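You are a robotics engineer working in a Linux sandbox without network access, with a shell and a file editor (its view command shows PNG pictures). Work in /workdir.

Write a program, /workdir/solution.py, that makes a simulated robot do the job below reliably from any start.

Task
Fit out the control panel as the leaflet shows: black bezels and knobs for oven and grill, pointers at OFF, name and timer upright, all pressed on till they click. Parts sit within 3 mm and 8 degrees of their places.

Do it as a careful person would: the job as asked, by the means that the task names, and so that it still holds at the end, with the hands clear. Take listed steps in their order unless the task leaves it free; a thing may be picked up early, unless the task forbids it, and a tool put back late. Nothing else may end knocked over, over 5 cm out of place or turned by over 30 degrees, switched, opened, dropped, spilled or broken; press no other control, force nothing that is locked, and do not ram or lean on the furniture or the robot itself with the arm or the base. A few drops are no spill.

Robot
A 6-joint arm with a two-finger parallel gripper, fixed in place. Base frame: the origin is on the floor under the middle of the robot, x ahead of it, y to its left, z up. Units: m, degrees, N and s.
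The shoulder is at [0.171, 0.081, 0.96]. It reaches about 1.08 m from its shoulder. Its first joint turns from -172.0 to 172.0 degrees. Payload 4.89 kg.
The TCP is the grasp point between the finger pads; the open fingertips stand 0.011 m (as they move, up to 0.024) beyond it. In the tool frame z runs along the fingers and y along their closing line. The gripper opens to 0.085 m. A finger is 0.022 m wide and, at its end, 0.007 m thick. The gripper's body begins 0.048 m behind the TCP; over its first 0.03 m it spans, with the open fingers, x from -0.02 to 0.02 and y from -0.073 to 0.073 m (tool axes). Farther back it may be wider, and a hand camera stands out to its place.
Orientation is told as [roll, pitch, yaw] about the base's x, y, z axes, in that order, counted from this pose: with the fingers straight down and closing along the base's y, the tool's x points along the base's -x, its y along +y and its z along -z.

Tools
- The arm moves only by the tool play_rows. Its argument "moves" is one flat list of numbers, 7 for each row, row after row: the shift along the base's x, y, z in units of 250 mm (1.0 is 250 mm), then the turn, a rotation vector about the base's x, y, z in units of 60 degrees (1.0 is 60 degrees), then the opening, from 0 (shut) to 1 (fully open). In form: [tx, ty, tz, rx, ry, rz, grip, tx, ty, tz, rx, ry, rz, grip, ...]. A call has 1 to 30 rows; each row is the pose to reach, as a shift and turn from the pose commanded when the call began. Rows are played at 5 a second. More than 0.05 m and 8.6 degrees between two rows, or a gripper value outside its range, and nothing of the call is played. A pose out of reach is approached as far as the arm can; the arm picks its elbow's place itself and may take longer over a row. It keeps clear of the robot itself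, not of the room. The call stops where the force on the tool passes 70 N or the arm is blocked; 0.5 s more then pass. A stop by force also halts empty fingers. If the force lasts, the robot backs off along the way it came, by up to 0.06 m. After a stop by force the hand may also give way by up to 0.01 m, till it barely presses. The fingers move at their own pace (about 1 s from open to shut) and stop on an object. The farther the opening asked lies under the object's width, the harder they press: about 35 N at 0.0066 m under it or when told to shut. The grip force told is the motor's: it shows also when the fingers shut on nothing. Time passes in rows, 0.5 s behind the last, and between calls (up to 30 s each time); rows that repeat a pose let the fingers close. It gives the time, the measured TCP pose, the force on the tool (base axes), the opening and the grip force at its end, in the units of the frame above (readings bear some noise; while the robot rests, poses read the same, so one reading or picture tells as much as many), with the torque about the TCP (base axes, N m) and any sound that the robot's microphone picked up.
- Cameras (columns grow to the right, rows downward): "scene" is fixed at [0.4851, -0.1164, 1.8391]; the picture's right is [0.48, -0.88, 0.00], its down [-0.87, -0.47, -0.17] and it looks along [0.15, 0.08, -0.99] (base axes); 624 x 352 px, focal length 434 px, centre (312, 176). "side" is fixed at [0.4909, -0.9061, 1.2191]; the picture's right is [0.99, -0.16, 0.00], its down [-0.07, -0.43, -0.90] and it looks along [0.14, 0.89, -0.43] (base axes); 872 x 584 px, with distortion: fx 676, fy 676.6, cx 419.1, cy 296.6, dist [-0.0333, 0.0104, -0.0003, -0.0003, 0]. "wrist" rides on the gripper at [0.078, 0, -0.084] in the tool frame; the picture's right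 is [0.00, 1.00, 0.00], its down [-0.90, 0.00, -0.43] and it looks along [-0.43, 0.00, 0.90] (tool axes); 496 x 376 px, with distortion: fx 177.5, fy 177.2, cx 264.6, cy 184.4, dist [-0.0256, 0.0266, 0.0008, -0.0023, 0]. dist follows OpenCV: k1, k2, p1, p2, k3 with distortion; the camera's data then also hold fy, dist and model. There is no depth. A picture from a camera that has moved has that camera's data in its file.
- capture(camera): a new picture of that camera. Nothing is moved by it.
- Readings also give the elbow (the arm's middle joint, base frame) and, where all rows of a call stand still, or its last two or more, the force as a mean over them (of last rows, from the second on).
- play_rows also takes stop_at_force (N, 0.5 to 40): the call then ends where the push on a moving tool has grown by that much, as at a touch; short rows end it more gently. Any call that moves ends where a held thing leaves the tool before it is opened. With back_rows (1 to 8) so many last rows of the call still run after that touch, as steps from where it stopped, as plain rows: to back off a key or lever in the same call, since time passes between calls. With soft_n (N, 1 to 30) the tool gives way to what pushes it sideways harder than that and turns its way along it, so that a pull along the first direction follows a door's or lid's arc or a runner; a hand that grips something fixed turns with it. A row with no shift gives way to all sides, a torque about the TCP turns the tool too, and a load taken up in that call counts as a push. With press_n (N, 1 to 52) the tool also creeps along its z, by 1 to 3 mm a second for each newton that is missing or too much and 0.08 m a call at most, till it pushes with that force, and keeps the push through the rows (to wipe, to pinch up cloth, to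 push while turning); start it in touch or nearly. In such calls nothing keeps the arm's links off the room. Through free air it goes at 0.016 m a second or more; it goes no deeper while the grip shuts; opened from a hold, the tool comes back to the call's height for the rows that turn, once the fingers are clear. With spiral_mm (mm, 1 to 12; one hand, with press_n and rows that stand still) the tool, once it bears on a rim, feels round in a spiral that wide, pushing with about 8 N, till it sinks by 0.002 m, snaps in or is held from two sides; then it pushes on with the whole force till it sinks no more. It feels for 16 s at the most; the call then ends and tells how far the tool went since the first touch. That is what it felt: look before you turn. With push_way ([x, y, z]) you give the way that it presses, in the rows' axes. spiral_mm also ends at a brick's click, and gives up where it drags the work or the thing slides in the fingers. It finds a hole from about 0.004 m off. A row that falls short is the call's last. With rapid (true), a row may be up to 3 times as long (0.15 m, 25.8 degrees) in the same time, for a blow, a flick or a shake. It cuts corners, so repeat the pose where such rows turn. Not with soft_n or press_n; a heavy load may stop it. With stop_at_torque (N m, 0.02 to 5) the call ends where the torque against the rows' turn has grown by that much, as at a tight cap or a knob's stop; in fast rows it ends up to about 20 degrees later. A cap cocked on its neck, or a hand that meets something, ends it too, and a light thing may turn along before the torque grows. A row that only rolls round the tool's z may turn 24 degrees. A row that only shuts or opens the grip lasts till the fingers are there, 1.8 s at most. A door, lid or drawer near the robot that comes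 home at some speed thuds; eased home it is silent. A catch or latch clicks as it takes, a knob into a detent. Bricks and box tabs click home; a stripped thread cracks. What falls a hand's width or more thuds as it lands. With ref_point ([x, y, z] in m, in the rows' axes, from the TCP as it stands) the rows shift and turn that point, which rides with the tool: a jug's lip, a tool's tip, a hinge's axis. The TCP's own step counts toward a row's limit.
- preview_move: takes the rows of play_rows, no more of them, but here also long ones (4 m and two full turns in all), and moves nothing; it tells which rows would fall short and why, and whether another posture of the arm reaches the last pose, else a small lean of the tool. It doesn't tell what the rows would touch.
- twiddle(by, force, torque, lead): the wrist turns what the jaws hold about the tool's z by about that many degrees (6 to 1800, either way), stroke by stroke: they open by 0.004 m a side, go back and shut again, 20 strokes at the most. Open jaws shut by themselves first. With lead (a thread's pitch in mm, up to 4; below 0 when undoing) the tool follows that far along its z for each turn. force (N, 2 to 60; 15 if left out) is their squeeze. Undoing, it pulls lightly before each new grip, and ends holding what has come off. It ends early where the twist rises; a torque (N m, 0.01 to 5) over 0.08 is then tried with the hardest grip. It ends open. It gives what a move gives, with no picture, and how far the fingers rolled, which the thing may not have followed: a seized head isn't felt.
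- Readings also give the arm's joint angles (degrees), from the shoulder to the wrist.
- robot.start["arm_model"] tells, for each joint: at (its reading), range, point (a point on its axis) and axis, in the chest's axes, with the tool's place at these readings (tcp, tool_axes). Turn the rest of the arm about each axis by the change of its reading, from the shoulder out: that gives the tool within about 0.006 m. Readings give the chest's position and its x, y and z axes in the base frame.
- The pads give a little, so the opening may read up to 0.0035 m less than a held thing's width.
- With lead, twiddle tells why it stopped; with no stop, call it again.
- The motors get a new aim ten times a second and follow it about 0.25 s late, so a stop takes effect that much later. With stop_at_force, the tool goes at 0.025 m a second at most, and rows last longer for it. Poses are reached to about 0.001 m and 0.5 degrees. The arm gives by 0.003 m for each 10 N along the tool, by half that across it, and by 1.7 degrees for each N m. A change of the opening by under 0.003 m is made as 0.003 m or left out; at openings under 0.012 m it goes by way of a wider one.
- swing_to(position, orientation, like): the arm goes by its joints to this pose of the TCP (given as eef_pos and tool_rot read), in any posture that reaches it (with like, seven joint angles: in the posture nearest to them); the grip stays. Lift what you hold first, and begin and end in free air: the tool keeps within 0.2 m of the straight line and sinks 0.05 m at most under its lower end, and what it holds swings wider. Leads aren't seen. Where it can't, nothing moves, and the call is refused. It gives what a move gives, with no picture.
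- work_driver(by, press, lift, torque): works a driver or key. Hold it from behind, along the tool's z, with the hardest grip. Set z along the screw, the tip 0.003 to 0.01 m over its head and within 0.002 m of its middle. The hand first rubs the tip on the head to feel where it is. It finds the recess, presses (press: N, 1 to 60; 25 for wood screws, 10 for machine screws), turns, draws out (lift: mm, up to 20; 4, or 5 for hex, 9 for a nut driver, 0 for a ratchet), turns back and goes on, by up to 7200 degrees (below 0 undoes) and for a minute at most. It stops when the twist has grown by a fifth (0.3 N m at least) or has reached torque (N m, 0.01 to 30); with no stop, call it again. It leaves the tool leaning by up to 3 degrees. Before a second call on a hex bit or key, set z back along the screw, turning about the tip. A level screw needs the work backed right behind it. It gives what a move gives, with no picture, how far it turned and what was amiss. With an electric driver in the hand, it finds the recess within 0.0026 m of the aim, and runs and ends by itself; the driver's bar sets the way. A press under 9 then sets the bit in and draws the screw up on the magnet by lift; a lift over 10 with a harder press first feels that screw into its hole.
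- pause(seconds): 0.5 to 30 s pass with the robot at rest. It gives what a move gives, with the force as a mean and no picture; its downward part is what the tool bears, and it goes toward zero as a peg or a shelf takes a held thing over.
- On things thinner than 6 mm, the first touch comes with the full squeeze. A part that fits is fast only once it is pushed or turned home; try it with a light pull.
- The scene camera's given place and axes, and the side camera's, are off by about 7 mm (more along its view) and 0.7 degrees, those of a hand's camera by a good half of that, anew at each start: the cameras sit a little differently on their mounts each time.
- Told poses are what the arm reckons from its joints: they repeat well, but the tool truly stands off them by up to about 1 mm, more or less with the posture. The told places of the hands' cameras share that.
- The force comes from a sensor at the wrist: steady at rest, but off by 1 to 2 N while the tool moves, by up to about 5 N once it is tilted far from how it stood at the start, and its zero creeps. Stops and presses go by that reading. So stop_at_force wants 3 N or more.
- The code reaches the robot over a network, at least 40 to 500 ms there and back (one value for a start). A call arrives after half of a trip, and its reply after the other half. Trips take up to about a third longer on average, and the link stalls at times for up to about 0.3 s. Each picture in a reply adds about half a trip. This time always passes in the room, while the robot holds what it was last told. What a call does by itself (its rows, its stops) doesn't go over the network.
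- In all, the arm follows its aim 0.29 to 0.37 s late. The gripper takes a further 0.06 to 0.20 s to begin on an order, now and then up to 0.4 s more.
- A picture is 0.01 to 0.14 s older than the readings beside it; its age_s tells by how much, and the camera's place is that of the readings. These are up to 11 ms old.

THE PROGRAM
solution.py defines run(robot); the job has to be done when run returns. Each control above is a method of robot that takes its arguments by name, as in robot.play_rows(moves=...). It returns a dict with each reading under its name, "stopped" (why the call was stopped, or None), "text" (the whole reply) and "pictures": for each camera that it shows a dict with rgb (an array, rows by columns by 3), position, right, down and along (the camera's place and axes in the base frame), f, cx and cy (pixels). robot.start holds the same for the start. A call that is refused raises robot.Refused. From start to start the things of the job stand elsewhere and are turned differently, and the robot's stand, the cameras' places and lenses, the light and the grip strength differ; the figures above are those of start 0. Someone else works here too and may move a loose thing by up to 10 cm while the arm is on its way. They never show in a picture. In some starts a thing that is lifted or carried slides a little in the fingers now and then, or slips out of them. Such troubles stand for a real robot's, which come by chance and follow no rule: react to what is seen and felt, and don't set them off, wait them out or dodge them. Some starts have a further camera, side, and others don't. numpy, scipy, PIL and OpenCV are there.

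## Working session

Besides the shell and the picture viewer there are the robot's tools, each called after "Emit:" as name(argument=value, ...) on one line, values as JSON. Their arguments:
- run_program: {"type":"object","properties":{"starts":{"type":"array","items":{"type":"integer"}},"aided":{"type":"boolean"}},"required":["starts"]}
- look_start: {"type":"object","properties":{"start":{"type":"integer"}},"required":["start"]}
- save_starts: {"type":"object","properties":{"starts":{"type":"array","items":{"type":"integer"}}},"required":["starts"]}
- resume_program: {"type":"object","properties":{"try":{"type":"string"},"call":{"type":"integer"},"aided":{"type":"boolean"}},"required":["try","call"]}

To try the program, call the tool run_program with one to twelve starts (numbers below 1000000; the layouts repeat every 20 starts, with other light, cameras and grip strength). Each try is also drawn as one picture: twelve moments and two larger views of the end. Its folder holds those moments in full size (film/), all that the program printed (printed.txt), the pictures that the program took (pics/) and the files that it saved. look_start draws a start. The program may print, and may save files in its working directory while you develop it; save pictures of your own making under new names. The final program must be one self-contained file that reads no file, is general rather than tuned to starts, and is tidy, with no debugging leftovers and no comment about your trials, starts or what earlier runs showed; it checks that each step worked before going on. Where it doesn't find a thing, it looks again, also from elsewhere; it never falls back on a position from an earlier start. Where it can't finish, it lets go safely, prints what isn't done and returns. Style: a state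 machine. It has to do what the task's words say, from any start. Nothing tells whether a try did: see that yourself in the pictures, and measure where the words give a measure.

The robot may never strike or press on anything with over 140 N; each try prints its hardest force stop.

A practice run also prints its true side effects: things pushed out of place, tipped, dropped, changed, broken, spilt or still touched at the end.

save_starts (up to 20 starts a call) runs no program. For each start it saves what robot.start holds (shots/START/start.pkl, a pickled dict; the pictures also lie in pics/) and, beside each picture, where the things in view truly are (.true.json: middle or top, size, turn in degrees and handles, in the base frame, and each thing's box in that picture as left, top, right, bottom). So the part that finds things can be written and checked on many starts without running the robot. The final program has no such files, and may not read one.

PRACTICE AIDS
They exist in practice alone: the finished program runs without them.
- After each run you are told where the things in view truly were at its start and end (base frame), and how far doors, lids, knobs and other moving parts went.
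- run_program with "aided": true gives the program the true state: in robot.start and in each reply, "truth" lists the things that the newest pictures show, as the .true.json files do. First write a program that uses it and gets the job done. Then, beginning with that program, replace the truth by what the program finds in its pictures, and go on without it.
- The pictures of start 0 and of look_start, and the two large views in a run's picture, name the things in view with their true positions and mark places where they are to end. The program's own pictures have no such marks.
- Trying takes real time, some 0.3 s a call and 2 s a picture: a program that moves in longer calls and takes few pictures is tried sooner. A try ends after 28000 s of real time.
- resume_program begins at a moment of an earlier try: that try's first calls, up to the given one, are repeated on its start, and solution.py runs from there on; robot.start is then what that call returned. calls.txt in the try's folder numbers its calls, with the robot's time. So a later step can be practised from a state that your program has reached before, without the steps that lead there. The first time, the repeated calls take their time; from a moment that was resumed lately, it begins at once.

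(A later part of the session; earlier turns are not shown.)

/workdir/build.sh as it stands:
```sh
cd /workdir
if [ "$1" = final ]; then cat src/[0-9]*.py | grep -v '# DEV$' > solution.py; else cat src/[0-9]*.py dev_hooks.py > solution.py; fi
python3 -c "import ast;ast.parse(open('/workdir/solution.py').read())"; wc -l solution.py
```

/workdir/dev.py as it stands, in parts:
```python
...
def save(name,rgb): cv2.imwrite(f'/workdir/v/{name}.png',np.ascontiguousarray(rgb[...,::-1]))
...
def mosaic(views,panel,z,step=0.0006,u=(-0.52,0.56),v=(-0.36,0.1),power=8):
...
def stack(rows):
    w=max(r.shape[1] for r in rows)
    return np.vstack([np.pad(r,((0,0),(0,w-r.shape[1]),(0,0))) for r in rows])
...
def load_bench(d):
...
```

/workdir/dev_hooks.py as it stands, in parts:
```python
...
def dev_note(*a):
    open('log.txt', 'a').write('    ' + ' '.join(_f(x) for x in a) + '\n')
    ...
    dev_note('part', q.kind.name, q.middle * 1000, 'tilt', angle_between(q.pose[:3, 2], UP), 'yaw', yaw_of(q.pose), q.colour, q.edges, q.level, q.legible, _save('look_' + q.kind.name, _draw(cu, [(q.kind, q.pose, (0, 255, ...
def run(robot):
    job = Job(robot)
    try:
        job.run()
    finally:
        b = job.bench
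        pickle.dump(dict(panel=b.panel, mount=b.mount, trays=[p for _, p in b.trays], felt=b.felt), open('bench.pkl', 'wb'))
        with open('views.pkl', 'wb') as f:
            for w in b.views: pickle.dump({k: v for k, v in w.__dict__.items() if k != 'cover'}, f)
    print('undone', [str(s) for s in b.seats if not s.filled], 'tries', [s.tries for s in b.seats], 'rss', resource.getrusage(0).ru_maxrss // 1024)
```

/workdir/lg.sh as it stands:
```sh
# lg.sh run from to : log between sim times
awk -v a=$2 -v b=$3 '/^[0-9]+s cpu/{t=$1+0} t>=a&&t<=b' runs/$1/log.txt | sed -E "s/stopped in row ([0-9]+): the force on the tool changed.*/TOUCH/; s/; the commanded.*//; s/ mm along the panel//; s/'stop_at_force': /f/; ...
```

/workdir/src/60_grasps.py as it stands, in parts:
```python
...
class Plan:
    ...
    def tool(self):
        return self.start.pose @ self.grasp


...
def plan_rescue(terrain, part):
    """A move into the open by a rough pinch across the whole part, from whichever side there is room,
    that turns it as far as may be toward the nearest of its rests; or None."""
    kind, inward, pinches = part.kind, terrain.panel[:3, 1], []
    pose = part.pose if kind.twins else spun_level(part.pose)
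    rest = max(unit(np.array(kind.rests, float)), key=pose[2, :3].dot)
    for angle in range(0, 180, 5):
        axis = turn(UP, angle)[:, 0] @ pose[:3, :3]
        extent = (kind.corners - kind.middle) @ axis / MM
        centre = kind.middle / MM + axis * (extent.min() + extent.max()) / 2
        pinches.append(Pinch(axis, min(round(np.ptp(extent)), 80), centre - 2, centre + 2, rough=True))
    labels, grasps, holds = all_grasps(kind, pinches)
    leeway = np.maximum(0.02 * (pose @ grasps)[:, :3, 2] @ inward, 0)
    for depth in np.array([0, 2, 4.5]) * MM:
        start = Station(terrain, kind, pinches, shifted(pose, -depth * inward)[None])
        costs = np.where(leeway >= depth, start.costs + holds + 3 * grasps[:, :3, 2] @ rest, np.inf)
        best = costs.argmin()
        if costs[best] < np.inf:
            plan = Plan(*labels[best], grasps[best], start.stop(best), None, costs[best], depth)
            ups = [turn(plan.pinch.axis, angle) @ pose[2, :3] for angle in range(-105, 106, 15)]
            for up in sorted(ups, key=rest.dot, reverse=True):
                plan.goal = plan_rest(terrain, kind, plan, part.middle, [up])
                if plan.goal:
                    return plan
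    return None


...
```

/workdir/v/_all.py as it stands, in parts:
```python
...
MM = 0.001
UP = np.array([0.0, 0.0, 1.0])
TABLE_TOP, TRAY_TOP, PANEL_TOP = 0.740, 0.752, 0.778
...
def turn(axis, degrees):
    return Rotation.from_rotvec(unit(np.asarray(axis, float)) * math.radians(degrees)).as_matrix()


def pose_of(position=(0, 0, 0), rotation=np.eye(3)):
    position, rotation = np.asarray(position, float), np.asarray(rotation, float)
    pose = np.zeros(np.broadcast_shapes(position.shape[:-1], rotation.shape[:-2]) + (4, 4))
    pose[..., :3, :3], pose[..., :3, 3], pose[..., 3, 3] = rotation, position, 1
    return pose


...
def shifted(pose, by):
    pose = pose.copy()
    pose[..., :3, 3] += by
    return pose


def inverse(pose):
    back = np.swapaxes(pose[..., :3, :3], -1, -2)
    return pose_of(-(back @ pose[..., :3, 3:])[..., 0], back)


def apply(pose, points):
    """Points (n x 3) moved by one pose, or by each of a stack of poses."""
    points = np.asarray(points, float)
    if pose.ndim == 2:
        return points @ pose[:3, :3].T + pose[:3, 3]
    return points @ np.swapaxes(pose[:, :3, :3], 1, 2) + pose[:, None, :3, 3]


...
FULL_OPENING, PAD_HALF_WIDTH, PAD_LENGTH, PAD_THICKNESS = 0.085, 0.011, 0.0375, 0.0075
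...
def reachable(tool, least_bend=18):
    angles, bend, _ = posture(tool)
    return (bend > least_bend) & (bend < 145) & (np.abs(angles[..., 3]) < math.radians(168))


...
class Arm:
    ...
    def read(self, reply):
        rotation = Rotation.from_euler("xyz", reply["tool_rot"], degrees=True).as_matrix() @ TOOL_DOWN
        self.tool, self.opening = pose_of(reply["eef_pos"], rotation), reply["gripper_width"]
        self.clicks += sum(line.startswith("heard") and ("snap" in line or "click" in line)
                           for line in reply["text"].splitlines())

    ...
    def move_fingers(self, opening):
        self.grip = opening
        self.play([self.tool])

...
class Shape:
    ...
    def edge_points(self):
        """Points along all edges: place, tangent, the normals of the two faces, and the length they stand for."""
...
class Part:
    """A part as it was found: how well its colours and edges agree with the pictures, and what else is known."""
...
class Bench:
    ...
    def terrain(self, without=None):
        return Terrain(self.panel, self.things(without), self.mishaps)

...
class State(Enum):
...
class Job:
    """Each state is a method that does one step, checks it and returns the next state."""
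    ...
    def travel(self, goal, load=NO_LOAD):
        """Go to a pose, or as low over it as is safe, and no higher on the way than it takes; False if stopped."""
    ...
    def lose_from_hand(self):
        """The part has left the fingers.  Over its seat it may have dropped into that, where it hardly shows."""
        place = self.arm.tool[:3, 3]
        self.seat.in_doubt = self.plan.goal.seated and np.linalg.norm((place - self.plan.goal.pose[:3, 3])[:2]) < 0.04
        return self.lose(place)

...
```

```bash
cd /workdir; python3 - <<'EOF'
def sub(f,a,b):
    s=open(f).read(); assert s.count(a)==1,(f,a,s.count(a)); open(f,'w').write(s.replace(a,b))
sub('src/60_grasps.py','start.costs + holds + 3 * grasps[:, :3, 2] @ rest, np.inf)','start.costs + holds + 3 * off_upright, np.inf)')
sub('src/60_grasps.py','''    for depth in np.array([0, 2, 4.5]) * MM:
''','''    off_upright = np.arccos(np.clip(-grasps[:, :3, 2] @ rest, -1, 1))
    for depth in np.array([0, 2, 4.5]) * MM:
''')
sub('dev_hooks.py','''def run(robot):
    job = Job(robot)
''','''class DropJob(Job):
    rng, spoiled = None, set()
    def look(self):
        state = Job.look(self)
        k = self.part.kind
        if state is State.GRASP and k.name.split()[-1] in FLIP and self.seat not in self.spoiled and self.rng.random() < FLIP[k.name.split()[-1]]:
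            flipped = self.part.pose @ pose_of(k.middle) @ pose_of((0, 0, 0), turn(X, 180)) @ pose_of(-k.middle)
            plan = plan_rescue(self.bench.terrain(self.part), Part(k, flipped))
            if plan:
                self.spoiled.add(self.seat); self.plan = plan; dev_note('TEST flip')
        return state
    def carry(self):
        rng, arm = self.rng, self.arm
        if self.gripping and self.seat not in self.spoiled and self.plan.goal.seated and rng.random() < DROP:
            for _ in range(50):
                place = apply(self.bench.panel, (rng.uniform(-0.3, 0.3), rng.uniform(-0.18, -0.02), 0.005))
                rot = turn(turn(UP, rng.uniform(0, 360))[:, 0], rng.uniform(0, 60)) @ turn(UP, rng.uniform(-60, 60)) @ arm.tool[:3, :3]
                goal = pose_of(place, rot)
                if rot[2, 2] < -0.6 and reachable(goal, 25) and reachable(shifted(goal, 0.08 * UP), 22):
                    self.spoiled.add(self.seat)
                    self.travel(goal, apply(inverse(self.plan.grasp), self.part.kind.edge_points[0]))
                    arm.move_fingers(FULL_OPENING); dev_note('TEST drop at', apply(inverse(self.bench.panel), arm.tool[:3, 3]) / MM)
                    return self.lose_from_hand()
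        return Job.carry(self)
FLIP, DROP = dict(bezel=0.3), 0.55
def run(robot):
    job = Job(robot)
    if robot.start.get('truth'):
        job = DropJob(robot); job.rng = np.random.default_rng(int(robot.start['pictures']['wrist']['rgb'].sum()))
''')
EOF
export OMP_NUM_THREADS=1 OPENBLAS_NUM_THREADS=1
(for k in 'brass bezel' 'timer frame'; do echo $k; python3 t32.py 012_start76 2 "$k" 5; done > v/o1.txt) & (for k in 'brass knob'; do echo $k; python3 t32.py 012_start63 0 "$k" 10; done > v/o2.txt); wait; cat v/o1.txt v/o2.txt | sed 's/  */ /g'; python3 t26.py 0 3 9; cat shots/3/pics/000_scene.true.json | head -60
```

```text
brass bezel
 | up[ 0. -0. -1.] pR c9.3 l60>45 t75 3s | up[-0. -0. 1.] p0 c1.4 l0>0 t0 1s OK
 | up[-0. -0. -1.] pR c9.3 l60>45 t75 3s | up[-0. -0. 1.] p0 c1.4 l0>0 t0 1s OK
 | up[-0.6 -0.8 -0. ] p0 c3.2 l45>45 t0 1s OK
 | up[-0. 0. 1.] p0 c1.4 l0>0 t0 0s OK
 | up[-0. -0. -1.] pR c9.3 l60>45 t75 3s | up[-0. 0. 1.] p0 c1.4 l0>0 t0 1s OK
timer frame
 | up[ 0. -0. -1.] pR c9.2 l60>45 t75 4s | up[0. 0. 1.] p1 c1.2 l15>15 t0 0s OK
 | up[ 0. -0. -1.] pR c9.0 l60>45 t75 4s | up[ 0. -0. 1.] p1 c1.2 l15>15 t0 0s OK
 | up[ 0. -1. -0.] p1 c2.7 l45>45 t0 0s OK
 | up[-0. -0. 1.] p1 c1.2 l15>15 t0 0s OK
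 | up[ 0. -0. -1.] pR c9.2 l45>45 t90 3s | up[-0. -1. 0.] p1 c2.7 l37>53 t0 0s OK
brass knob
 | up[-0. 0. 1.] p0 c1.0 l0>0 t0 1s OK
 | up[-0.8 -0. -0.6] pR c5.7 l52>53 t22 7s | up[-0. -0. 1.] p0 c0.9 l0>0 t0 0s OK
 | up[ 0. -0. 1.] p0 c1.0 l0>0 t0 0s OK
 | up[-0.8 0. -0.6] pR c5.8 l52>53 t22 5s | up[ 0. -0. 1.] p0 c0.9 l0>0 t0 1s OK
 | up[-0.8 0. -0.6] pR c5.8 l51>54 t27 5s | up[ 0. -0. 1.] p0 c0.9 l0>0 t0 1s OK
 | up[ 0.8 -0. -0.6] pR c5.8 l52>53 t22 6s | up[-0. -0. 1.] p0 c0.9 l0>0 t0 1s OK
 | up[ 0.8 -0. -0.6] pR c5.8 l52>53 t22 7s | up[0. 0. 1.] p0 c0.9 l0>0 t0 1s OK
 | up[ 0.8 0. -0.6] pR c5.8 l52>53 t22 6s | up[0. 0. 1.] p0 c0.9 l0>0 t0 1s OK
 | up[0. 0. 1.] p0 c0.9 l0>0 t0 1s OK
 | up[-0. 0. -1.] pR c8.4 l60>45 t75 7s | up[-0.8 -0. -0.6] pR c5.7 l52>53 t22 6s | up[-0. -0. 1.] p0 c0.9 l0>0 t0 1s OK
3 n0nnn0n0nn0n0000nnnnnnnnn
   none 9 red lamp [ 0.    0.99 -0.17] 120 -90 axis [-0.96  0.22 -0.17] [(-1, 0, 0)]
   none 9 red lamp [0. 1. 0.] 142 -73 axis [-0.93 -0.36  0.  ] [(1, 0, 0)]
   none 9 red lamp [ 0.    0.99 -0.17] 132 -86 axis [-0.14 -0.98 -0.17] [(-1, 0, 0)]
9 nn004-000n0nn-000n-00n00n
{"time_s": 0.0, "things": [{"name": "blue control panel", "centre": [0.838, -0.074, 0.77], "size": [0.598, 0.14, 0.06], "yaw": -89.0, "tilt": 0, "foot_top_z": [0.74, 0.8], "box": [196, 85, 411, 174]}, {"name": "brass bezel", "centre": [0.617, 0.359, 0.756], "size": [0.054, 0.054, 0.009], "yaw": 179.0, "tilt": 0, "foot_top_z": [0.752, 0.761], "box": [154, 225, 174, 245]}, {"name": "brass bezel", "centre": [0.604, 0.246, 0.756], "size": [0.054, 0.054, 0.009], "yaw": -92.0, "tilt": 0, "foot_top_z": [0.752, 0.761], "box": [195, 222, 215, 242]}, {"name": "brass bezel", "centre": [0.597, 0.078, 0.756], "size": [0.054, 0.054, 0.009], "yaw": -92.0, "tilt": 0, "foot_top_z": [0.752, 0.761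], "box": [256, 213, 275, 232]}, {"name": "brass bezel", "centre": [0.602, -0.023, 0.756], "size": [0.054, 0.054, 0.009], "yaw": -69.0, "tilt": 0, "foot_top_z": [0.752, 0.761], "box": [291, 204, 311, 224]}, {"name": "brass bezel", "centre": [0.695, 0.316, 0.756], "size": [0.054, 0.054, 0.009], "yaw": -75.0, "tilt": 0, "foot_top_z": [0.752, 0.761], "box": [166, 195, 186, 214]}, {"name": "black bezel", "centre": [0.6, 0.162, 0.756], "size": [0.054, 0.054, 0.009], "yaw": -92.0, "tilt": 0, "foot_top_z": [0.752, 0.761], "box": [225, 217, 245, 237]}, {"name": "black bezel", "centre": [0.682, 0.243, 0.756], "size": [0.054, 0.054, 0.009], "yaw": -92.0, "tilt": 0, "foot_top_z": [0.752, 0.761], "box": [193, 194, 212, 214]}, {"name": "timer module", "centre": [0.674, -0.283, 0.763], "size": [0.056, 0.03, 0.022], "yaw": -90.0, "tilt": 0, "foot_top_z": [0.752, 0.774], "box": [376, 163, 399, 178]}, {"name": "brass pointer knob", "centre": [0.62, -0.133, 0.766], "size": [0.039, 0.04, 0.028], "yaw": -176.0, "tilt": 0, "foot_top_z": [0.752, 0.78], "box": [331, 193, 346, 207]}, {"name": "brass pointer knob", "centre": [0.569, -0.304, 0.766], "size": [0.039, 0.04, 0.028], "yaw": 61.0, "tilt": 0, "foot_top_z": [0.752, 0.78], "box": [396, 198, 410, 213]}, {"name": "brass pointer knob", "centre": [0.597, -0.378, 0.766], "size": [0.039, 0.04, 0.028], "yaw": -30.0, "tilt": 0, "foot_top_z": [0.752, 0.78], "box": [419, 185, 435, 198]}, {"name": "brass pointer knob", "centre": [0.683, -0.095, 0.766], "size": [0.039, 0.04, 0.028], "yaw": 31.0, "tilt": 0, "foot_top_z": [0.752, 0.78], "box": [314, 173, 328, 187]}, {"name": "brass pointer knob", "centre": [0.674, -0.2, 0.766], "size": [0.039, 0.04, 0.028], "yaw": -160.0, "tilt": 0, "foot_top_z": [0.752, 0.78], "box": [351, 170, 365, 184]}, {"name": "black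 pointer knob", "centre": [0.597, -0.21, 0.766], "size": [0.039, 0.04, 0.028], "yaw": -55.0, "tilt": 0, "foot_top_z": [0.752, 0.78], "box": [361, 196, 375, 210]}, {"name": "black pointer knob", "centre": [0.638, -0.514, 0.762], "size": [0.039, 0.04, 0.028], "yaw": -33.0, "tilt": 29, "foot_top_z": [0.736, 0.787], "box": [462, 162, 479, 176]}]}
```

```bash
cd /workdir; export OMP_NUM_THREADS=1 OPENBLAS_NUM_THREADS=1; bash build.sh; timeout 500 python3 mock.py 2>&1 | tail -5
```

```text
1980 solution.py
20 217
349s cpu122 LEAVE 
[] 350
```

Emit:
run_program(starts=[73,75,77,79,60], aided=true)

```text
start 73: the program ran to its end; ended at 2369 s after 956 calls; force stops 0; side effects: none; picture: runs/013_start73/film.png
truly, at the start (base frame, m): blue control panel middle [0.886, -0.074, 0.77], turned -92.0 degrees; brass bezel middle [0.63, 0.274, 0.756], turned -1.0 degrees; brass bezel middle [0.628, 0.177, 0.756], turned -177.0 degrees; brass bezel middle [0.646, 0.021, 0.756], turned -90.0 degrees; brass bezel middle [0.646, -0.063, 0.756], turned -90.0 degrees; brass bezel middle [0.766, 0.285, 0.756], turned 1.0 degrees; black bezel middle [0.646, 0.105, 0.756], turned -90.0 degrees; black bezel middle [0.724, 0.189, 0.756], turned -90.0 degrees; timer module middle [0.724, -0.333, 0.763], turned -90.0 degrees; brass pointer knob middle [0.653, -0.154, 0.766], turned 75.0 degrees; brass pointer knob middle [0.636, -0.353, 0.766], turned -137.0 degrees; brass pointer knob middle [0.621, -0.433, 0.766], turned 115.0 degrees; brass pointer knob middle [0.729, -0.152, 0.766], turned -49.0 degrees; brass pointer knob middle [0.724, -0.25, 0.766], turned -160.0 degrees; black pointer knob middle [0.647, -0.26, 0.766], turned -55.0 degrees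; black pointer knob middle [0.647, -0.513, 0.766], turned -110.0 degrees
truly, at the end (base frame, m): blue control panel middle [0.886, -0.074, 0.77], turned -92.0 degrees; brass bezel middle [0.864, -0.093, 0.782], turned -25.0 degrees; brass bezel middle [0.866, -0.023, 0.782], turned 130.0 degrees; brass bezel middle [0.869, 0.047, 0.782], turned -41.0 degrees; brass bezel middle [0.874, 0.187, 0.782], turned -55.0 degrees; brass bezel middle [0.871, 0.117, 0.782], turned 0.0 degrees; black bezel middle [0.857, -0.263, 0.782], turned 178.0 degrees; black bezel middle [0.854, -0.332, 0.782], turned -124.0 degrees; timer module middle [0.907, -0.179, 0.777], turned -93.0 degrees; brass pointer knob middle [0.87, 0.047, 0.801], turned -92.0 degrees; brass pointer knob middle [0.865, -0.093, 0.801], turned -92.0 degrees; brass pointer knob middle [0.867, -0.023, 0.801], turned -93.0 degrees; brass pointer knob middle [0.873, 0.117, 0.801], turned -92.0 degrees; brass pointer knob middle [0.875, 0.187, 0.801], turned -92.0 degrees; black pointer knob middle [0.856, -0.333, 0.801], turned -92.0 degrees; black pointer knob middle [0.858, -0.263, 0.801], turned -92.0 degrees
3s cpu1 SURVEY 
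186s cpu89 SEARCH timer at 105
495s cpu254 SEARCH red lamp at 260
642s cpu308 SEARCH orange lamp at 190
988s cpu400 SEARCH brass bezel at 20
1118s cpu448 SEARCH brass bezel at -50
1186s cpu480 SEARCH brass bezel at -50
1229s cpu499 SEARCH brass bezel at -50
1380s cpu545 SEARCH brass bezel at -120
1499s cpu591 SEARCH brass bezel at -190
1643s cpu653 SEARCH brass bezel at -260
1855s cpu703 SEARCH black knob at 190
1953s cpu738 SEARCH brass knob at 20
2090s cpu765 SEARCH brass knob at -120
2361s cpu839 LEAVE 
undone [] tries [1, 6, 3, 3, 1, 1, 2, 2, 5, 3, 2, 3, 1, 1, 2, 2, 1, 2, 2, 2] rss 603

start 75: the program ran to its end; ended at 1842 s after 843 calls; force stops 0; side effects: none; picture: runs/013_start75/film.png
truly, at the start (base frame, m): blue control panel middle [0.777, -0.167, 0.77], turned -92.0 degrees; brass bezel middle [0.531, 0.259, 0.756], turned 109.0 degrees; brass bezel middle [0.52, 0.172, 0.756], turned 88.0 degrees; brass bezel middle [0.546, -0.029, 0.756], turned -90.0 degrees; brass bezel middle [0.564, -0.141, 0.756], turned 0.0 degrees; brass bezel middle [0.67, 0.23, 0.754], turned -14.0 degrees; black bezel middle [0.534, 0.076, 0.756], turned 50.0 degrees; black bezel middle [0.624, 0.139, 0.756], turned -90.0 degrees; timer module middle [0.641, -0.391, 0.763], turned -165.0 degrees; brass pointer knob middle [0.547, -0.227, 0.766], turned -70.0 degrees; brass pointer knob middle [0.547, -0.396, 0.766], turned -125.0 degrees; brass pointer knob middle [0.524, -0.466, 0.766], turned -147.0 degrees; brass pointer knob middle [0.625, -0.227, 0.766], turned -100.0 degrees; brass pointer knob middle [0.624, -0.3, 0.766], turned -160.0 degrees; black pointer knob middle [0.561, -0.315, 0.766], turned -179.0 degrees; black pointer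 knob middle [0.526, -0.535, 0.766], turned 84.0 degrees
truly, at the end (base frame, m): blue control panel middle [0.777, -0.167, 0.77], turned -92.0 degrees; brass bezel middle [0.758, -0.046, 0.782], turned 42.0 degrees; brass bezel middle [0.756, -0.116, 0.782], turned 21.0 degrees; brass bezel middle [0.754, -0.186, 0.782], turned -99.0 degrees; brass bezel middle [0.76, 0.023, 0.782], turned 108.0 degrees; brass bezel middle [0.762, 0.093, 0.782], turned 146.0 degrees; black bezel middle [0.748, -0.426, 0.782], turned 15.0 degrees; black bezel middle [0.75, -0.357, 0.782], turned -40.0 degrees; timer module middle [0.799, -0.272, 0.777], turned -92.0 degrees; brass pointer knob middle [0.761, 0.023, 0.801], turned -92.0 degrees; brass pointer knob middle [0.763, 0.093, 0.801], turned -91.0 degrees; brass pointer knob middle [0.759, -0.047, 0.801], turned -92.0 degrees; brass pointer knob middle [0.758, -0.117, 0.801], turned -91.0 degrees; brass pointer knob middle [0.756, -0.186, 0.801], turned -91.0 degrees; black pointer knob middle [0.751, -0.356, 0.801], turned -91.0 degrees; black pointer knob middle [0.749, -0.426, 0.801], turned -92.0 degrees
1s cpu1 SURVEY 
123s cpu83 SEARCH button at 105
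475s cpu197 SEARCH black bezel at 260
581s cpu245 SEARCH black bezel at 190
721s cpu297 SEARCH brass bezel at -50
852s cpu345 SEARCH brass bezel at -190
947s cpu382 SEARCH brass bezel at -260
1100s cpu433 SEARCH black knob at 260
1240s cpu478 SEARCH black knob at 190
1332s cpu535 SEARCH black knob at 190
1502s cpu589 SEARCH brass knob at -50
1584s cpu620 SEARCH brass knob at -120
1755s cpu686 SEARCH brass knob at -260
1834s cpu719 LEAVE 
undone [] tries [3, 1, 1, 1, 1, 2, 2, 1, 2, 1, 2, 2, 1, 2, 6, 1, 2, 2, 1, 3] rss 563

start 77: the program ran to its end; ended at 2858 s after 1230 calls; force stops 0; side effects: none; picture: runs/013_start77/film.png
truly, at the start (base frame, m): blue control panel middle [0.788, -0.104, 0.77], turned -88.0 degrees; brass bezel middle [0.514, 0.297, 0.756], turned -23.0 degrees; brass bezel middle [0.535, 0.212, 0.756], turned -79.0 degrees; brass bezel middle [0.546, 0.021, 0.756], turned -90.0 degrees; brass bezel middle [0.546, -0.063, 0.756], turned -90.0 degrees; brass bezel middle [0.66, 0.3, 0.756], turned 52.0 degrees; black bezel middle [0.546, 0.105, 0.756], turned -90.0 degrees; black bezel middle [0.624, 0.189, 0.756], turned -90.0 degrees; timer module middle [0.66, -0.325, 0.763], turned 56.0 degrees; brass pointer knob middle [0.561, -0.172, 0.766], turned 70.0 degrees; brass pointer knob middle [0.498, -0.354, 0.762], turned -40.0 degrees; brass pointer knob middle [0.548, -0.426, 0.766], turned -30.0 degrees; brass pointer knob middle [0.649, -0.162, 0.766], turned 36.0 degrees; brass pointer knob middle [0.625, -0.248, 0.766], turned -160.0 degrees; black pointer knob middle [0.548, -0.258, 0.766], turned -55.0 degrees; black pointer knob middle [0.57, -0.488, 0.766], turned 177.0 degrees
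truly, at the end (base frame, m): blue control panel middle [0.788, -0.104, 0.77], turned -88.0 degrees; brass bezel middle [0.759, 0.155, 0.782], turned 136.0 degrees; brass bezel middle [0.764, -0.055, 0.782], turned -127.0 degrees; brass bezel middle [0.766, -0.125, 0.782], turned -72.0 degrees; brass bezel middle [0.762, 0.015, 0.782], turned -149.0 degrees; brass bezel middle [0.76, 0.084, 0.782], turned -12.0 degrees; black bezel middle [0.771, -0.295, 0.782], turned -34.0 degrees; black bezel middle [0.773, -0.365, 0.782], turned -164.0 degrees; timer module middle [0.816, -0.208, 0.777], turned -89.0 degrees; brass pointer knob middle [0.761, 0.085, 0.801], turned -89.0 degrees; brass pointer knob middle [0.759, 0.155, 0.801], turned -88.0 degrees; brass pointer knob middle [0.764, 0.015, 0.801], turned -88.0 degrees; brass pointer knob middle [0.766, -0.055, 0.801], turned -87.0 degrees; brass pointer knob middle [0.768, -0.125, 0.801], turned -89.0 degrees; black pointer knob middle [0.775, -0.365, 0.801], turned -88.0 degrees; black pointer knob middle [0.773, -0.295, 0.801], turned -88.0 degrees
2s cpu1 SURVEY 
131s cpu86 SEARCH button at 105
174s cpu110 SEARCH button at 105
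366s cpu179 SEARCH timer at 105
578s cpu284 SEARCH red lamp at 260
592s cpu313 SURVEY red lamp at 260
687s cpu358 SURVEY red lamp at 260
784s cpu408 SURVEY red lamp at 260
986s cpu482 SEARCH orange lamp at 190
1111s cpu527 SEARCH name plate at -120
1336s cpu604 SEARCH black bezel at 190
1453s cpu661 SEARCH brass bezel at 20
1546s cpu711 SEARCH brass bezel at 20
1699s cpu761 SEARCH brass bezel at -120
1887s cpu818 SEARCH brass bezel at -260
2069s cpu869 SEARCH black knob at 260
2250s cpu917 SEARCH brass knob at -50
2363s cpu953 SEARCH brass knob at -120
2464s cpu988 SEARCH brass knob at -190
2561s cpu1019 SEARCH brass knob at -260
2684s cpu1055 SURVEY red lamp at 260
2850s cpu1098 LEAVE 
undone [] tries [4, 3, 23, 3, 2, 2, 2, 4, 1, 2, 1, 3, 1, 2, 1, 1, 2, 2, 2, 3] rss 685

start 79: the program ran to its end; ended at 2270 s after 902 calls; force stops 0; side effects: none; picture: runs/013_start79/film.png
truly, at the start (base frame, m): blue control panel middle [0.784, -0.093, 0.77], turned -90.0 degrees; brass bezel middle [0.504, 0.289, 0.756], turned 109.0 degrees; brass bezel middle [0.546, 0.189, 0.756], turned -90.0 degrees; brass bezel middle [0.546, 0.021, 0.756], turned -90.0 degrees; brass bezel middle [0.546, -0.063, 0.756], turned -90.0 degrees; brass bezel middle [0.624, 0.273, 0.756], turned -90.0 degrees; black bezel middle [0.511, 0.106, 0.756], turned 114.0 degrees; black bezel middle [0.624, 0.189, 0.756], turned -90.0 degrees; timer module middle [0.665, -0.333, 0.763], turned -45.0 degrees; brass pointer knob middle [0.562, -0.145, 0.766], turned -2.0 degrees; brass pointer knob middle [0.556, -0.339, 0.766], turned -122.0 degrees; brass pointer knob middle [0.535, -0.428, 0.766], turned -178.0 degrees; brass pointer knob middle [0.634, -0.171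, 0.766], turned 118.0 degrees; brass pointer knob middle [0.653, -0.24, 0.766], turned 44.0 degrees; black pointer knob middle [0.551, -0.253, 0.766], turned -52.0 degrees; black pointer knob middle [0.589, -0.497, 0.766], turned -171.0 degrees
truly, at the end (base frame, m): blue control panel middle [0.784, -0.093, 0.77], turned -90.0 degrees; brass bezel middle [0.761, 0.097, 0.782], turned 65.0 degrees; brass bezel middle [0.76, 0.167, 0.782], turned 134.0 degrees; brass bezel middle [0.761, -0.043, 0.782], turned -116.0 degrees; brass bezel middle [0.762, -0.113, 0.782], turned -4.0 degrees; brass bezel middle [0.761, 0.027, 0.782], turned -143.0 degrees; black bezel middle [0.763, -0.353, 0.782], turned 84.0 degrees; black bezel middle [0.762, -0.283, 0.782], turned -106.0 degrees; timer module middle [0.809, -0.198, 0.777], turned -90.0 degrees; brass pointer knob middle [0.762, 0.027, 0.801], turned -90.0 degrees; brass pointer knob middle [0.762, 0.097, 0.801], turned -89.0 degrees; brass pointer knob middle [0.763, -0.113, 0.801], turned -90.0 degrees; brass pointer knob middle [0.763, -0.043, 0.801], turned -90.0 degrees; brass pointer knob middle [0.762, 0.167, 0.801], turned -89.0 degrees; black pointer knob middle [0.764, -0.353, 0.801], turned -91.0 degrees; black pointer knob middle [0.764, -0.283, 0.801], turned -87.0 degrees
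2s cpu1 SURVEY 
182s cpu93 SEARCH timer at 105
512s cpu205 SEARCH black bezel at 260
675s cpu261 SEARCH brass bezel at 20
802s cpu303 SEARCH brass bezel at -50
871s cpu338 SEARCH brass bezel at -50
1022s cpu388 SEARCH brass bezel at -190
1137s cpu429 SEARCH brass bezel at -260
1314s cpu480 SEARCH black knob at 260
1450s cpu535 SEARCH black knob at 190
1573s cpu585 SEARCH black knob at 190
1693s cpu626 SEARCH brass knob at 20
1796s cpu654 SEARCH brass knob at -50
1910s cpu677 SEARCH brass knob at -120
2168s cpu761 SEARCH brass knob at -260
2261s cpu786 LEAVE 
undone [] tries [1, 2, 2, 1, 1, 2, 1, 2, 4, 1, 2, 2, 1, 2, 5, 2, 2, 2, 1, 5] rss 597

start 60: the program ran to its end; ended at 3748 s after 1490 calls; force stops 0; side effects: none; picture: runs/013_start60/film.png
truly, at the start (base frame, m): blue control panel middle [0.789, -0.048, 0.77], turned -89.0 degrees; brass bezel middle [0.537, 0.37, 0.754], turned 6.0 degrees; brass bezel middle [0.525, 0.244, 0.756], turned 147.0 degrees; brass bezel middle [0.585, 0.067, 0.756], turned 33.0 degrees; brass bezel middle [0.546, -0.013, 0.756], turned -90.0 degrees; brass bezel middle [0.669, 0.356, 0.753], turned 22.0 degrees; black bezel middle [0.51, 0.157, 0.756], turned 122.0 degrees; black bezel middle [0.624, 0.239, 0.756], turned -90.0 degrees; timer module middle [0.694, -0.289, 0.755], turned 86.0 degrees; brass pointer knob middle [0.567, -0.105, 0.766], turned 36.0 degrees; brass pointer knob middle [0.547, -0.295, 0.766], turned -125.0 degrees; brass pointer knob middle [0.547, -0.378, 0.766], turned -30.0 degrees; brass pointer knob middle [0.641, -0.135, 0.766], turned 36.0 degrees; brass pointer knob middle [0.649, -0.197, 0.766], turned -91.0 degrees; black pointer knob middle [0.547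, -0.21, 0.766], turned -55.0 degrees; black pointer knob middle [0.534, -0.438, 0.766], turned -176.0 degrees
truly, at the end (base frame, m): blue control panel middle [0.789, -0.048, 0.77], turned -89.0 degrees; brass bezel middle [0.764, 0.072, 0.782], turned 35.0 degrees; brass bezel middle [0.768, -0.068, 0.782], turned 125.0 degrees; brass bezel middle [0.766, 0.001, 0.782], turned 6.0 degrees; brass bezel middle [0.762, 0.141, 0.782], turned -42.0 degrees; brass bezel middle [0.761, 0.211, 0.782], turned 11.0 degrees; black bezel middle [0.773, -0.308, 0.782], turned 95.0 degrees; black bezel middle [0.771, -0.239, 0.782], turned -28.0 degrees; timer module middle [0.816, -0.153, 0.777], turned -89.0 degrees; brass pointer knob middle [0.764, 0.141, 0.801], turned -90.0 degrees; brass pointer knob middle [0.762, 0.211, 0.801], turned -88.0 degrees; brass pointer knob middle [0.769, -0.069, 0.801], turned -89.0 degrees; brass pointer knob middle [0.765, 0.071, 0.801], turned -88.0 degrees; brass pointer knob middle [0.767, 0.001, 0.801], turned -89.0 degrees; black pointer knob middle [0.773, -0.239, 0.801], turned -89.0 degrees; black pointer knob middle [0.775, -0.309, 0.801], turned -89.0 degrees
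2s cpu1 SURVEY 
398s cpu165 SEARCH red lamp at 260
414s cpu190 SURVEY red lamp at 260
516s cpu231 SURVEY red lamp at 260
628s cpu282 SURVEY red lamp at 260
801s cpu343 SEARCH orange lamp at 190
815s cpu371 SURVEY orange lamp at 190
922s cpu412 SURVEY orange lamp at 190
1034s cpu464 SURVEY orange lamp at 190
1211s cpu513 SEARCH name plate at -120
1297s cpu554 SEARCH name plate at -120
1613s cpu662 SEARCH black bezel at 260
1785s cpu715 SEARCH brass bezel at 20
1891s cpu751 SEARCH brass bezel at -50
2024s cpu792 SEARCH brass bezel at -120
2140s cpu836 SEARCH brass bezel at -190
2204s cpu863 SEARCH brass bezel at -190
2273s cpu895 SEARCH brass bezel at -190
2443s cpu952 SEARCH timer frame at 105
2595s cpu990 SEARCH black knob at 260
2812s cpu1054 SEARCH brass knob at 20
2961s cpu1092 SEARCH brass knob at -120
3079s cpu1127 SEARCH brass knob at -190
3219s cpu1187 SEARCH brass knob at -190
3346s cpu1230 SEARCH brass knob at -260
3489s cpu1294 SEARCH brass knob at -260
3557s cpu1322 SEARCH brass knob at -260
3640s cpu1353 SURVEY red lamp at 260
3640s cpu1353 SURVEY red lamp at 260
3640s cpu1353 SURVEY red lamp at 260
3740s cpu1374 LEAVE 
undone ['red lamp at 260 mm along the panel'] tries [2, 2, 32, 18, 6, 3, 1, 2, 2, 3, 4, 1, 2, 2, 2, 2, 1, 2, 5, 6] rss 777
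```

```bash
cd /workdir; F='^    call [0-9]*  err.*w [0-9.]* $'; bash lg.sh 013_start60 330 1130 | grep -v "$F" | grep -v "found b\|found t\|found n\|still" | cut -c1-170; echo ------; bash lg.sh 013_start77 540 960 | grep -v "$F" | grep -v "found b\|found t\|found n\|still" | cut -c1-170;  bash lg.sh 013_start77 2680 2860 | grep -v "$F" | cut -c1-170; cat t29.py
```

```text
336s cpu155 GRASP red lamp at 260 pinch2 cost9.0 lean15>0 open34 REST
    call 11 {f7} err (-0.39 0.16 0.76) 0.06 F (-0.10 0.70 0.60) w 34.8 
354s cpu156 LIFT red lamp at 260
    call 5 {f12} err (0.00 -0.20 -0.20) 0.10 F (0.20 0.80 0.40) w 21.2 
356s cpu156 CARRY red lamp at 260
359s cpu156 SET_DOWN red lamp at 260
    call 15 {f4} err (0.08 -0.31 2.1) 0.26 F (0.30 0.40 0.90) w 21.2 TOUCH
366s cpu156 CHOOSE red lamp at 260
366s cpu156 PLAN_PART red lamp at 260
366s cpu158 LOOK red lamp at 260 rss494
    part red lamp (574.1 291.9 759.9) tilt 90.0 yaw 148.1 0.64 0.37 True True d006_look_red_lamp.png
378s cpu165 GRASP red lamp at 260 pinch0 cost4.2 lean53>38 open28 rise5.5
    call 9 {f7} err (0.03 -0.21 0.10) 0.18 F (0.90 1.7 -0.50) w 28.0 
392s cpu165 LIFT red lamp at 260
    call 5 {f12} err (-0.10 0.10 0.40) 0.10 F (0.50 2.3 -0.40) w 14.8 
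394s cpu165 CARRY red lamp at 260
    TEST drop at (-258.9 -119.7 42.3)
398s cpu165 SEARCH red lamp at 260
414s cpu190 CHOOSE red lamp at 260
414s cpu190 PLAN_PART red lamp at 260
414s cpu190 SURVEY red lamp at 260
516s cpu230 CHOOSE red lamp at 260
    found orange lamp (623.9 -12.6 765.3) 0.00 0.70 0.48 True True
516s cpu231 PLAN_PART red lamp at 260
516s cpu231 SURVEY red lamp at 260
628s cpu282 CHOOSE red lamp at 260
    found orange lamp (623.1 -12.6 765.3) 0.00 0.68 0.49 True True
628s cpu282 PLAN_PART red lamp at 260
628s cpu282 SURVEY red lamp at 260
738s cpu329 CHOOSE red lamp at 260
    found orange lamp (623.7 -12.5 765.3) 0.00 0.68 0.48 True True
738s cpu329 PLAN_PART orange lamp at 190
738s cpu332 LOOK orange lamp at 190 rss494
    part orange lamp (623.5 -12.4 765.3) tilt 0.00 yaw 61.5 0.72 0.51 True True d007_look_orange_lamp.png
777s cpu342 GRASP orange lamp at 190 pinch0 cost1.1 lean0>0 open28 rise0.0
    call 9 {f7} err (-0.25 0.02 0.34) 0.46 F (0.60 -0.50 0.00) w 27.6 
794s cpu342 LIFT orange lamp at 190
    call 5 {f12} err (0.40 0.70 -0.50) 0.00 F (0.30 -0.30 -0.20) w 14.8 
796s cpu343 CARRY orange lamp at 190
    TEST drop at (201.5 -125.1 52.7)
801s cpu343 SEARCH orange lamp at 190
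815s cpu371 CHOOSE orange lamp at 190
815s cpu371 PLAN_PART orange lamp at 190
815s cpu371 SURVEY orange lamp at 190
922s cpu412 CHOOSE orange lamp at 190
922s cpu412 PLAN_PART orange lamp at 190
922s cpu412 SURVEY orange lamp at 190
1034s cpu463 CHOOSE orange lamp at 190
1034s cpu464 PLAN_PART orange lamp at 190
1034s cpu464 SURVEY orange lamp at 190
------
545s cpu274 CHOOSE red lamp at 260
545s cpu274 PLAN_PART red lamp at 260
545s cpu276 LOOK red lamp at 260 rss518
    part red lamp (597.7 250.2 760.5) tilt 91.9 yaw 179.4 0.57 0.37 False True d008_look_red_lamp.png
558s cpu284 GRASP red lamp at 260 pinch0 cost4.3 lean54>38 open28 rise5.5
    call 8 {f7} err (0.11 -0.03 0.16) 0.43 F (-0.60 2.3 3.6) w 27.1 
572s cpu284 LIFT red lamp at 260
    call 5 {f12} err (0.20 -0.80 0.40) 0.10 F (-0.70 2.2 3.2) w 14.7 
573s cpu284 CARRY red lamp at 260
    TEST drop at (-44.5 -133.8 44.3)
578s cpu284 SEARCH red lamp at 260
592s cpu313 CHOOSE red lamp at 260
592s cpu313 PLAN_PART red lamp at 260
592s cpu313 SURVEY red lamp at 260
687s cpu357 CHOOSE red lamp at 260
    found orange lamp (602.9 -128.4 747.9) 90.0 0.51 0.35 True True
687s cpu358 PLAN_PART red lamp at 260
687s cpu358 SURVEY red lamp at 260
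784s cpu408 CHOOSE red lamp at 260
    found orange lamp (602.8 -128.3 747.9) 90.0 0.48 0.31 True True
784s cpu408 PLAN_PART red lamp at 260
784s cpu408 SURVEY red lamp at 260
885s cpu452 CHOOSE red lamp at 260
    found orange lamp (603.0 -128.4 747.9) 90.0 0.56 0.34 True True
885s cpu452 PLAN_PART orange lamp at 190
885s cpu458 LOOK orange lamp at 190 rss518
    part orange lamp (602.9 -128.4 747.9) tilt 90.0 yaw -117.8 0.64 0.34 True True d009_look_orange_lamp.png
925s cpu472 GRASP orange lamp at 190 pinchRESCUE cost1.7 lean0>0 open30 REST
    call 11 {f7} err (0.00 -0.50 0.01) 0.44 F (0.00 0.30 0.80) w 31.5 
945s cpu472 LIFT orange lamp at 190
    call 5 {f12} err (-0.40 0.10 -0.20) 0.00 F (0.00 0.70 0.10) w 21.6 
946s cpu473 CARRY orange lamp at 190
951s cpu473 SET_DOWN orange lamp at 190
    call 15 {f4} err (-0.52 -0.13 1.9) 0.05 F (0.50 0.60 1.5) w 21.2 TOUCH
957s cpu473 CHOOSE orange lamp at 190
957s cpu473 PLAN_PART orange lamp at 190
957s cpu476 LOOK orange lamp at 190 rss532
    part orange lamp (589.0 -300.2 759.9) tilt 90.0 yaw -91.7 0.60 0.44 True True d010_look_orange_lamp.png
2684s cpu1055 CHOOSE brass knob at -260
2684s cpu1055 PLAN_PART red lamp at 260
2684s cpu1055 SURVEY red lamp at 260
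2751s cpu1085 CHOOSE red lamp at 260
    found red lamp (673.9 225.2 746.7) 55.2 0.62 0.52 False True
2751s cpu1085 PLAN_PART red lamp at 260
2751s cpu1088 LOOK red lamp at 260 rss683
    still red lamp 0.68 0.52 1.0
    part red lamp (673.8 224.9 747.1) tilt 55.0 yaw -28.7 0.65 0.50 False True d041_look_red_lamp.png
2788s cpu1093 GRASP red lamp at 260 pinch0 cost5.7 lean42>15 open20 rise0.0
    call 12 {f7} err (0.48 -0.09 0.18) 0.34 F (-0.70 -3.3 1.4) w 20.7 
2801s cpu1093 LIFT red lamp at 260
    call 5 {f12} err (-0.30 0.10 -0.50) 0.10 F (-0.70 -2.8 1.3) w 14.7 
2803s cpu1094 CARRY red lamp at 260
2807s cpu1094 INSERT red lamp at 260
    call 11 {f5} err (-0.04 0.34 9.9) 0.32 F (0.50 0.70 2.0) w 14.7 TOUCH
    call 6 {'press_n': 10, 'spiral_mm': 4} err (0.60 2.1 -9.5) 1.2 F (1.2 0.00 3.2) w 14.7 stopped in row 6: it sank and bears again, or is held from two sides
    inserted (0.56 2.4 0.36)
2822s cpu1094 PRESS red lamp at 260
    call 8 {f4} err (0.46 -0.18 4.6) 0.30 F (0.60 1.0 2.9) w 0.00 TOUCH
    call 6 {'press_n': 30} err (0.00 -0.20 -1.4) 0.87 F (-4.3 3.2 29.4) w 0.00  heard: snap
    pressed 30 (0.46 -0.38 -0.82) 1
2831s cpu1094 CHOOSE red lamp at 260
2831s cpu1094 INSPECT  rss685
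    panel 27 0.03 0.02
    inspected red lamp at 260 0.25 0.42 0.26 0.00
    inspected black knob at 260 0.08 0.44 0.50 0.62
    inspected black knob at 190 0.07 0.41 0.63 1.8
    inspected brass knob at 20 0.04 0.46 0.75 2.3
    inspected brass knob at -50 0.03 0.47 0.55 1.3
    inspected brass knob at -120 0.02 0.49 0.61 0.39
    inspected brass knob at -190 0.03 0.50 0.60 1.4
    inspected brass knob at -260 -0.00 0.52 0.58 0.81
2850s cpu1098 CHOOSE 
2850s cpu1098 LEAVE 
from dev import *
import dev
b=load_bench(sys.argv[1]); b.views=b.views[:30]
old=dev.identify
def spy(views,spot,kinds,*a,**k):
    t=time.time(); r=old(views,spot,kinds,*a,**k)
    print('  ',(apply(inverse(b.panel),spot)*1000).round()[:2],len(kinds),r and r.kind.name,round(time.time()-t,1),end=';'); return r
dev.identify=spy
b.take_stock(0); print(len(b.loose))
save('a',mosaic(b.views,b.panel,TRAY_TOP+0.004,0.0009,(-0.58,0.6),(-0.36,0.1)))
```

View /workdir/runs/013_start60/film.png

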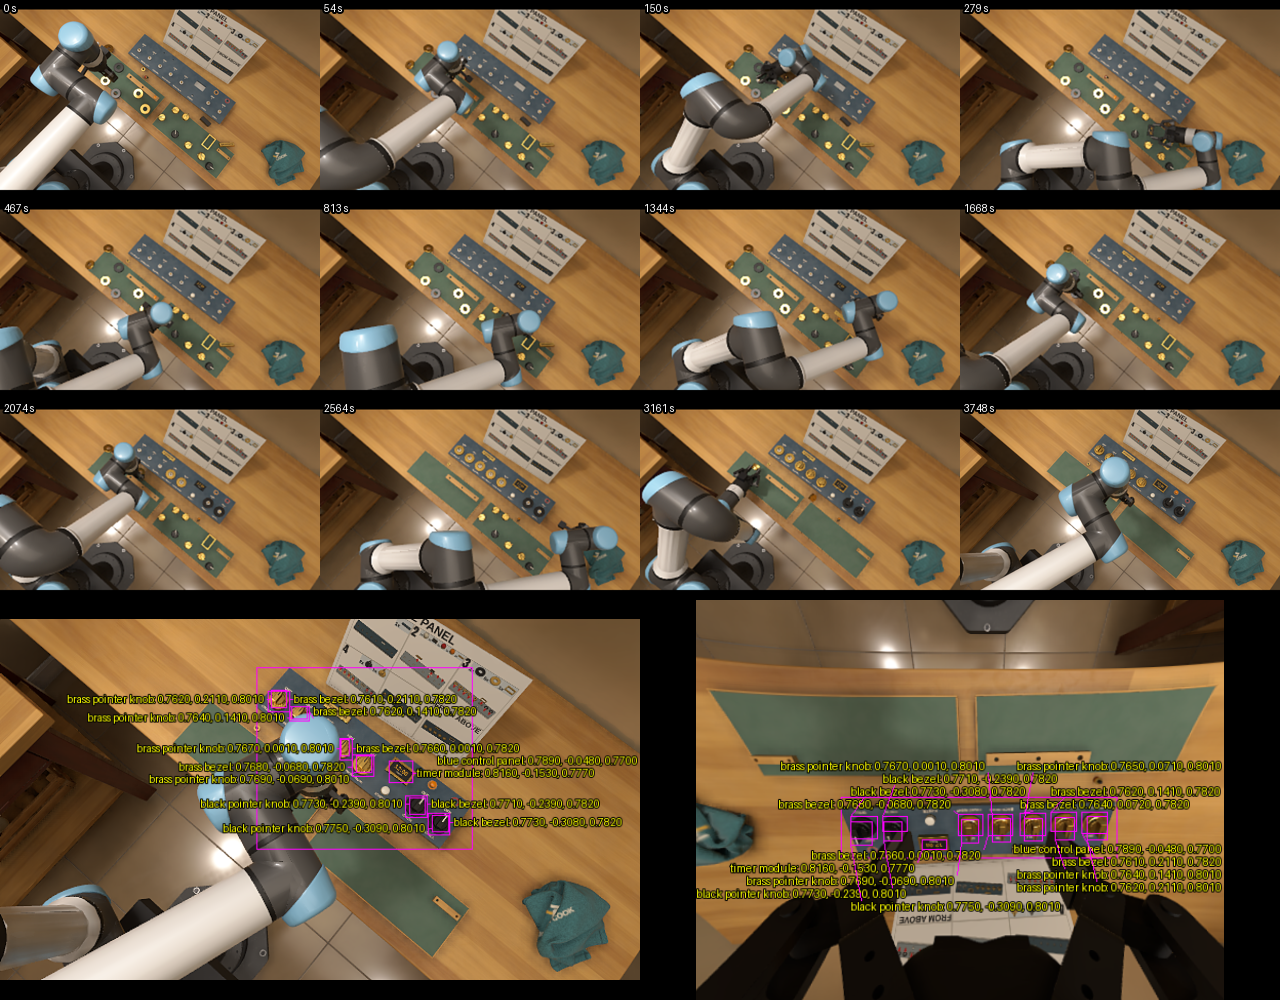

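```bash
cd /workdir; export OMP_NUM_THREADS=1 OPENBLAS_NUM_THREADS=1; cat > t33.py <<'EOF'
from dev import *
import re
def view_times(d):
    # index of kept views -> state line
    return [l for l in open(d+'/calls.txt') if 'capture' in l]
d='runs/'+sys.argv[1]; b=load_bench(d); T=view_times(d); print(len(T),len(b.views)); print(T[:2])
EOF
python3 t33.py 013_start60; F='^    call [0-9]*  err.*w [0-9.]* $'; bash lg.sh 013_start60 1130 1215 | grep -v "$F" | grep -v "found b\|found t\|found n\|still" | cut -c1-170;
```

```text
517 516
['2 2.2 s capture\n', '4 6.8 s capture\n']
1148s cpu505 CHOOSE orange lamp at 190
1148s cpu505 PLAN_PART name plate at -120
1148s cpu506 LOOK name plate at -120 rss494
    part name plate (668.3 -442.8 752.6) tilt 36.1 yaw 131.6 0.72 0.56 False True d008_look_name_plate.png
1191s cpu512 GRASP name plate at -120 pinch1 cost1.7 lean29>8 open85 rise0.0
    call 10 {f7} err (0.13 -0.54 0.34) 0.47 F (0.90 -0.60 0.10) w 85.2 
1205s cpu512 LIFT name plate at -120
    call 5 {f12} err (-0.20 0.20 -0.20) 0.10 F (0.40 -0.10 -1.5) w 80.0 
1207s cpu513 CARRY name plate at -120
    TEST drop at (143.4 -42.5 65.1)
1211s cpu513 SEARCH name plate at -120
```

```bash
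cd /workdir; export OMP_NUM_THREADS=1 OPENBLAS_NUM_THREADS=1; cat >> dev.py <<'EOF'
def timed_bench(run):
    d='/workdir/runs/'+run; b=load_bench(d); T=[float(l.split()[1]) for l in open(d+'/calls.txt') if 'capture' in l]
    for v,t in zip(b.views,T[len(T)-len(b.views):]): v.t=t
    return b
def between(b,t0,t1): return [v for v in b.views if t0<=v.t<=t1]
EOF
cat > t33.py <<'EOF'
from dev import *
b=timed_bench('013_start60')
A=mosaic(between(b,922,1034),b.panel,TRAY_TOP-0.004,0.0007,(-0.45,0.45),(-0.24,0.08)); del b
b=timed_bench('013_start77')
B=mosaic(between(b,592,687),b.panel,TRAY_TOP-0.004,0.0007,(-0.45,0.45),(-0.24,0.08))
save('a',stack([A,B]))
EOF
python3 t33.py; grep -n "orange lamp" runs/013_start60/log.txt | tail -22 | cut -c1-150
```

```text
1607:    still orange lamp 0.58 0.48 0.92
1634:    still orange lamp 0.67 0.45 1.1
1674:3640s cpu1354 PLAN_PART orange lamp at 190 mm along the panel
1675:3640s cpu1356 LOOK orange lamp at 190 mm along the panel rss777
1679:    still orange lamp 0.68 0.45 0.89
1680:    part orange lamp (679.9 -256.8 747.9) tilt 90.0 yaw 95.8 0.58 0.39 True True d048_look_orange_lamp.png
1681:3652s cpu1363 GRASP orange lamp at 190 mm along the panel pinch0 cost6.4 lean0>0 open28 REST
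1685:3666s cpu1363 LIFT orange lamp at 190 mm along the panel
1687:3668s cpu1363 CARRY orange lamp at 190 mm along the panel
1689:3672s cpu1363 SET_DOWN orange lamp at 190 mm along the panel
1693:3679s cpu1363 CHOOSE orange lamp at 190 mm along the panel
1694:3679s cpu1364 PLAN_PART orange lamp at 190 mm along the panel
1695:3679s cpu1365 LOOK orange lamp at 190 mm along the panel rss777
1699:    still orange lamp 0.59 0.43 1.8
1700:    part orange lamp (623.3 -258.8 759.9) tilt 90.0 yaw 28.0 0.58 0.41 True True d049_look_orange_lamp.png
1701:3688s cpu1369 GRASP orange lamp at 190 mm along the panel pinch0 cost4.2 lean52>38 open28 rise5.5
1705:3698s cpu1369 LIFT orange lamp at 190 mm along the panel
1707:3700s cpu1369 CARRY orange lamp at 190 mm along the panel
1709:3705s cpu1369 INSERT orange lamp at 190 mm along the panel
1714:3711s cpu1369 PRESS orange lamp at 190 mm along the panel
1720:3719s cpu1370 CHOOSE orange lamp at 190 mm along the panel
1732:    inspected orange lamp at 190 mm along the panel 0.33 0.41 0.43 0.00
```

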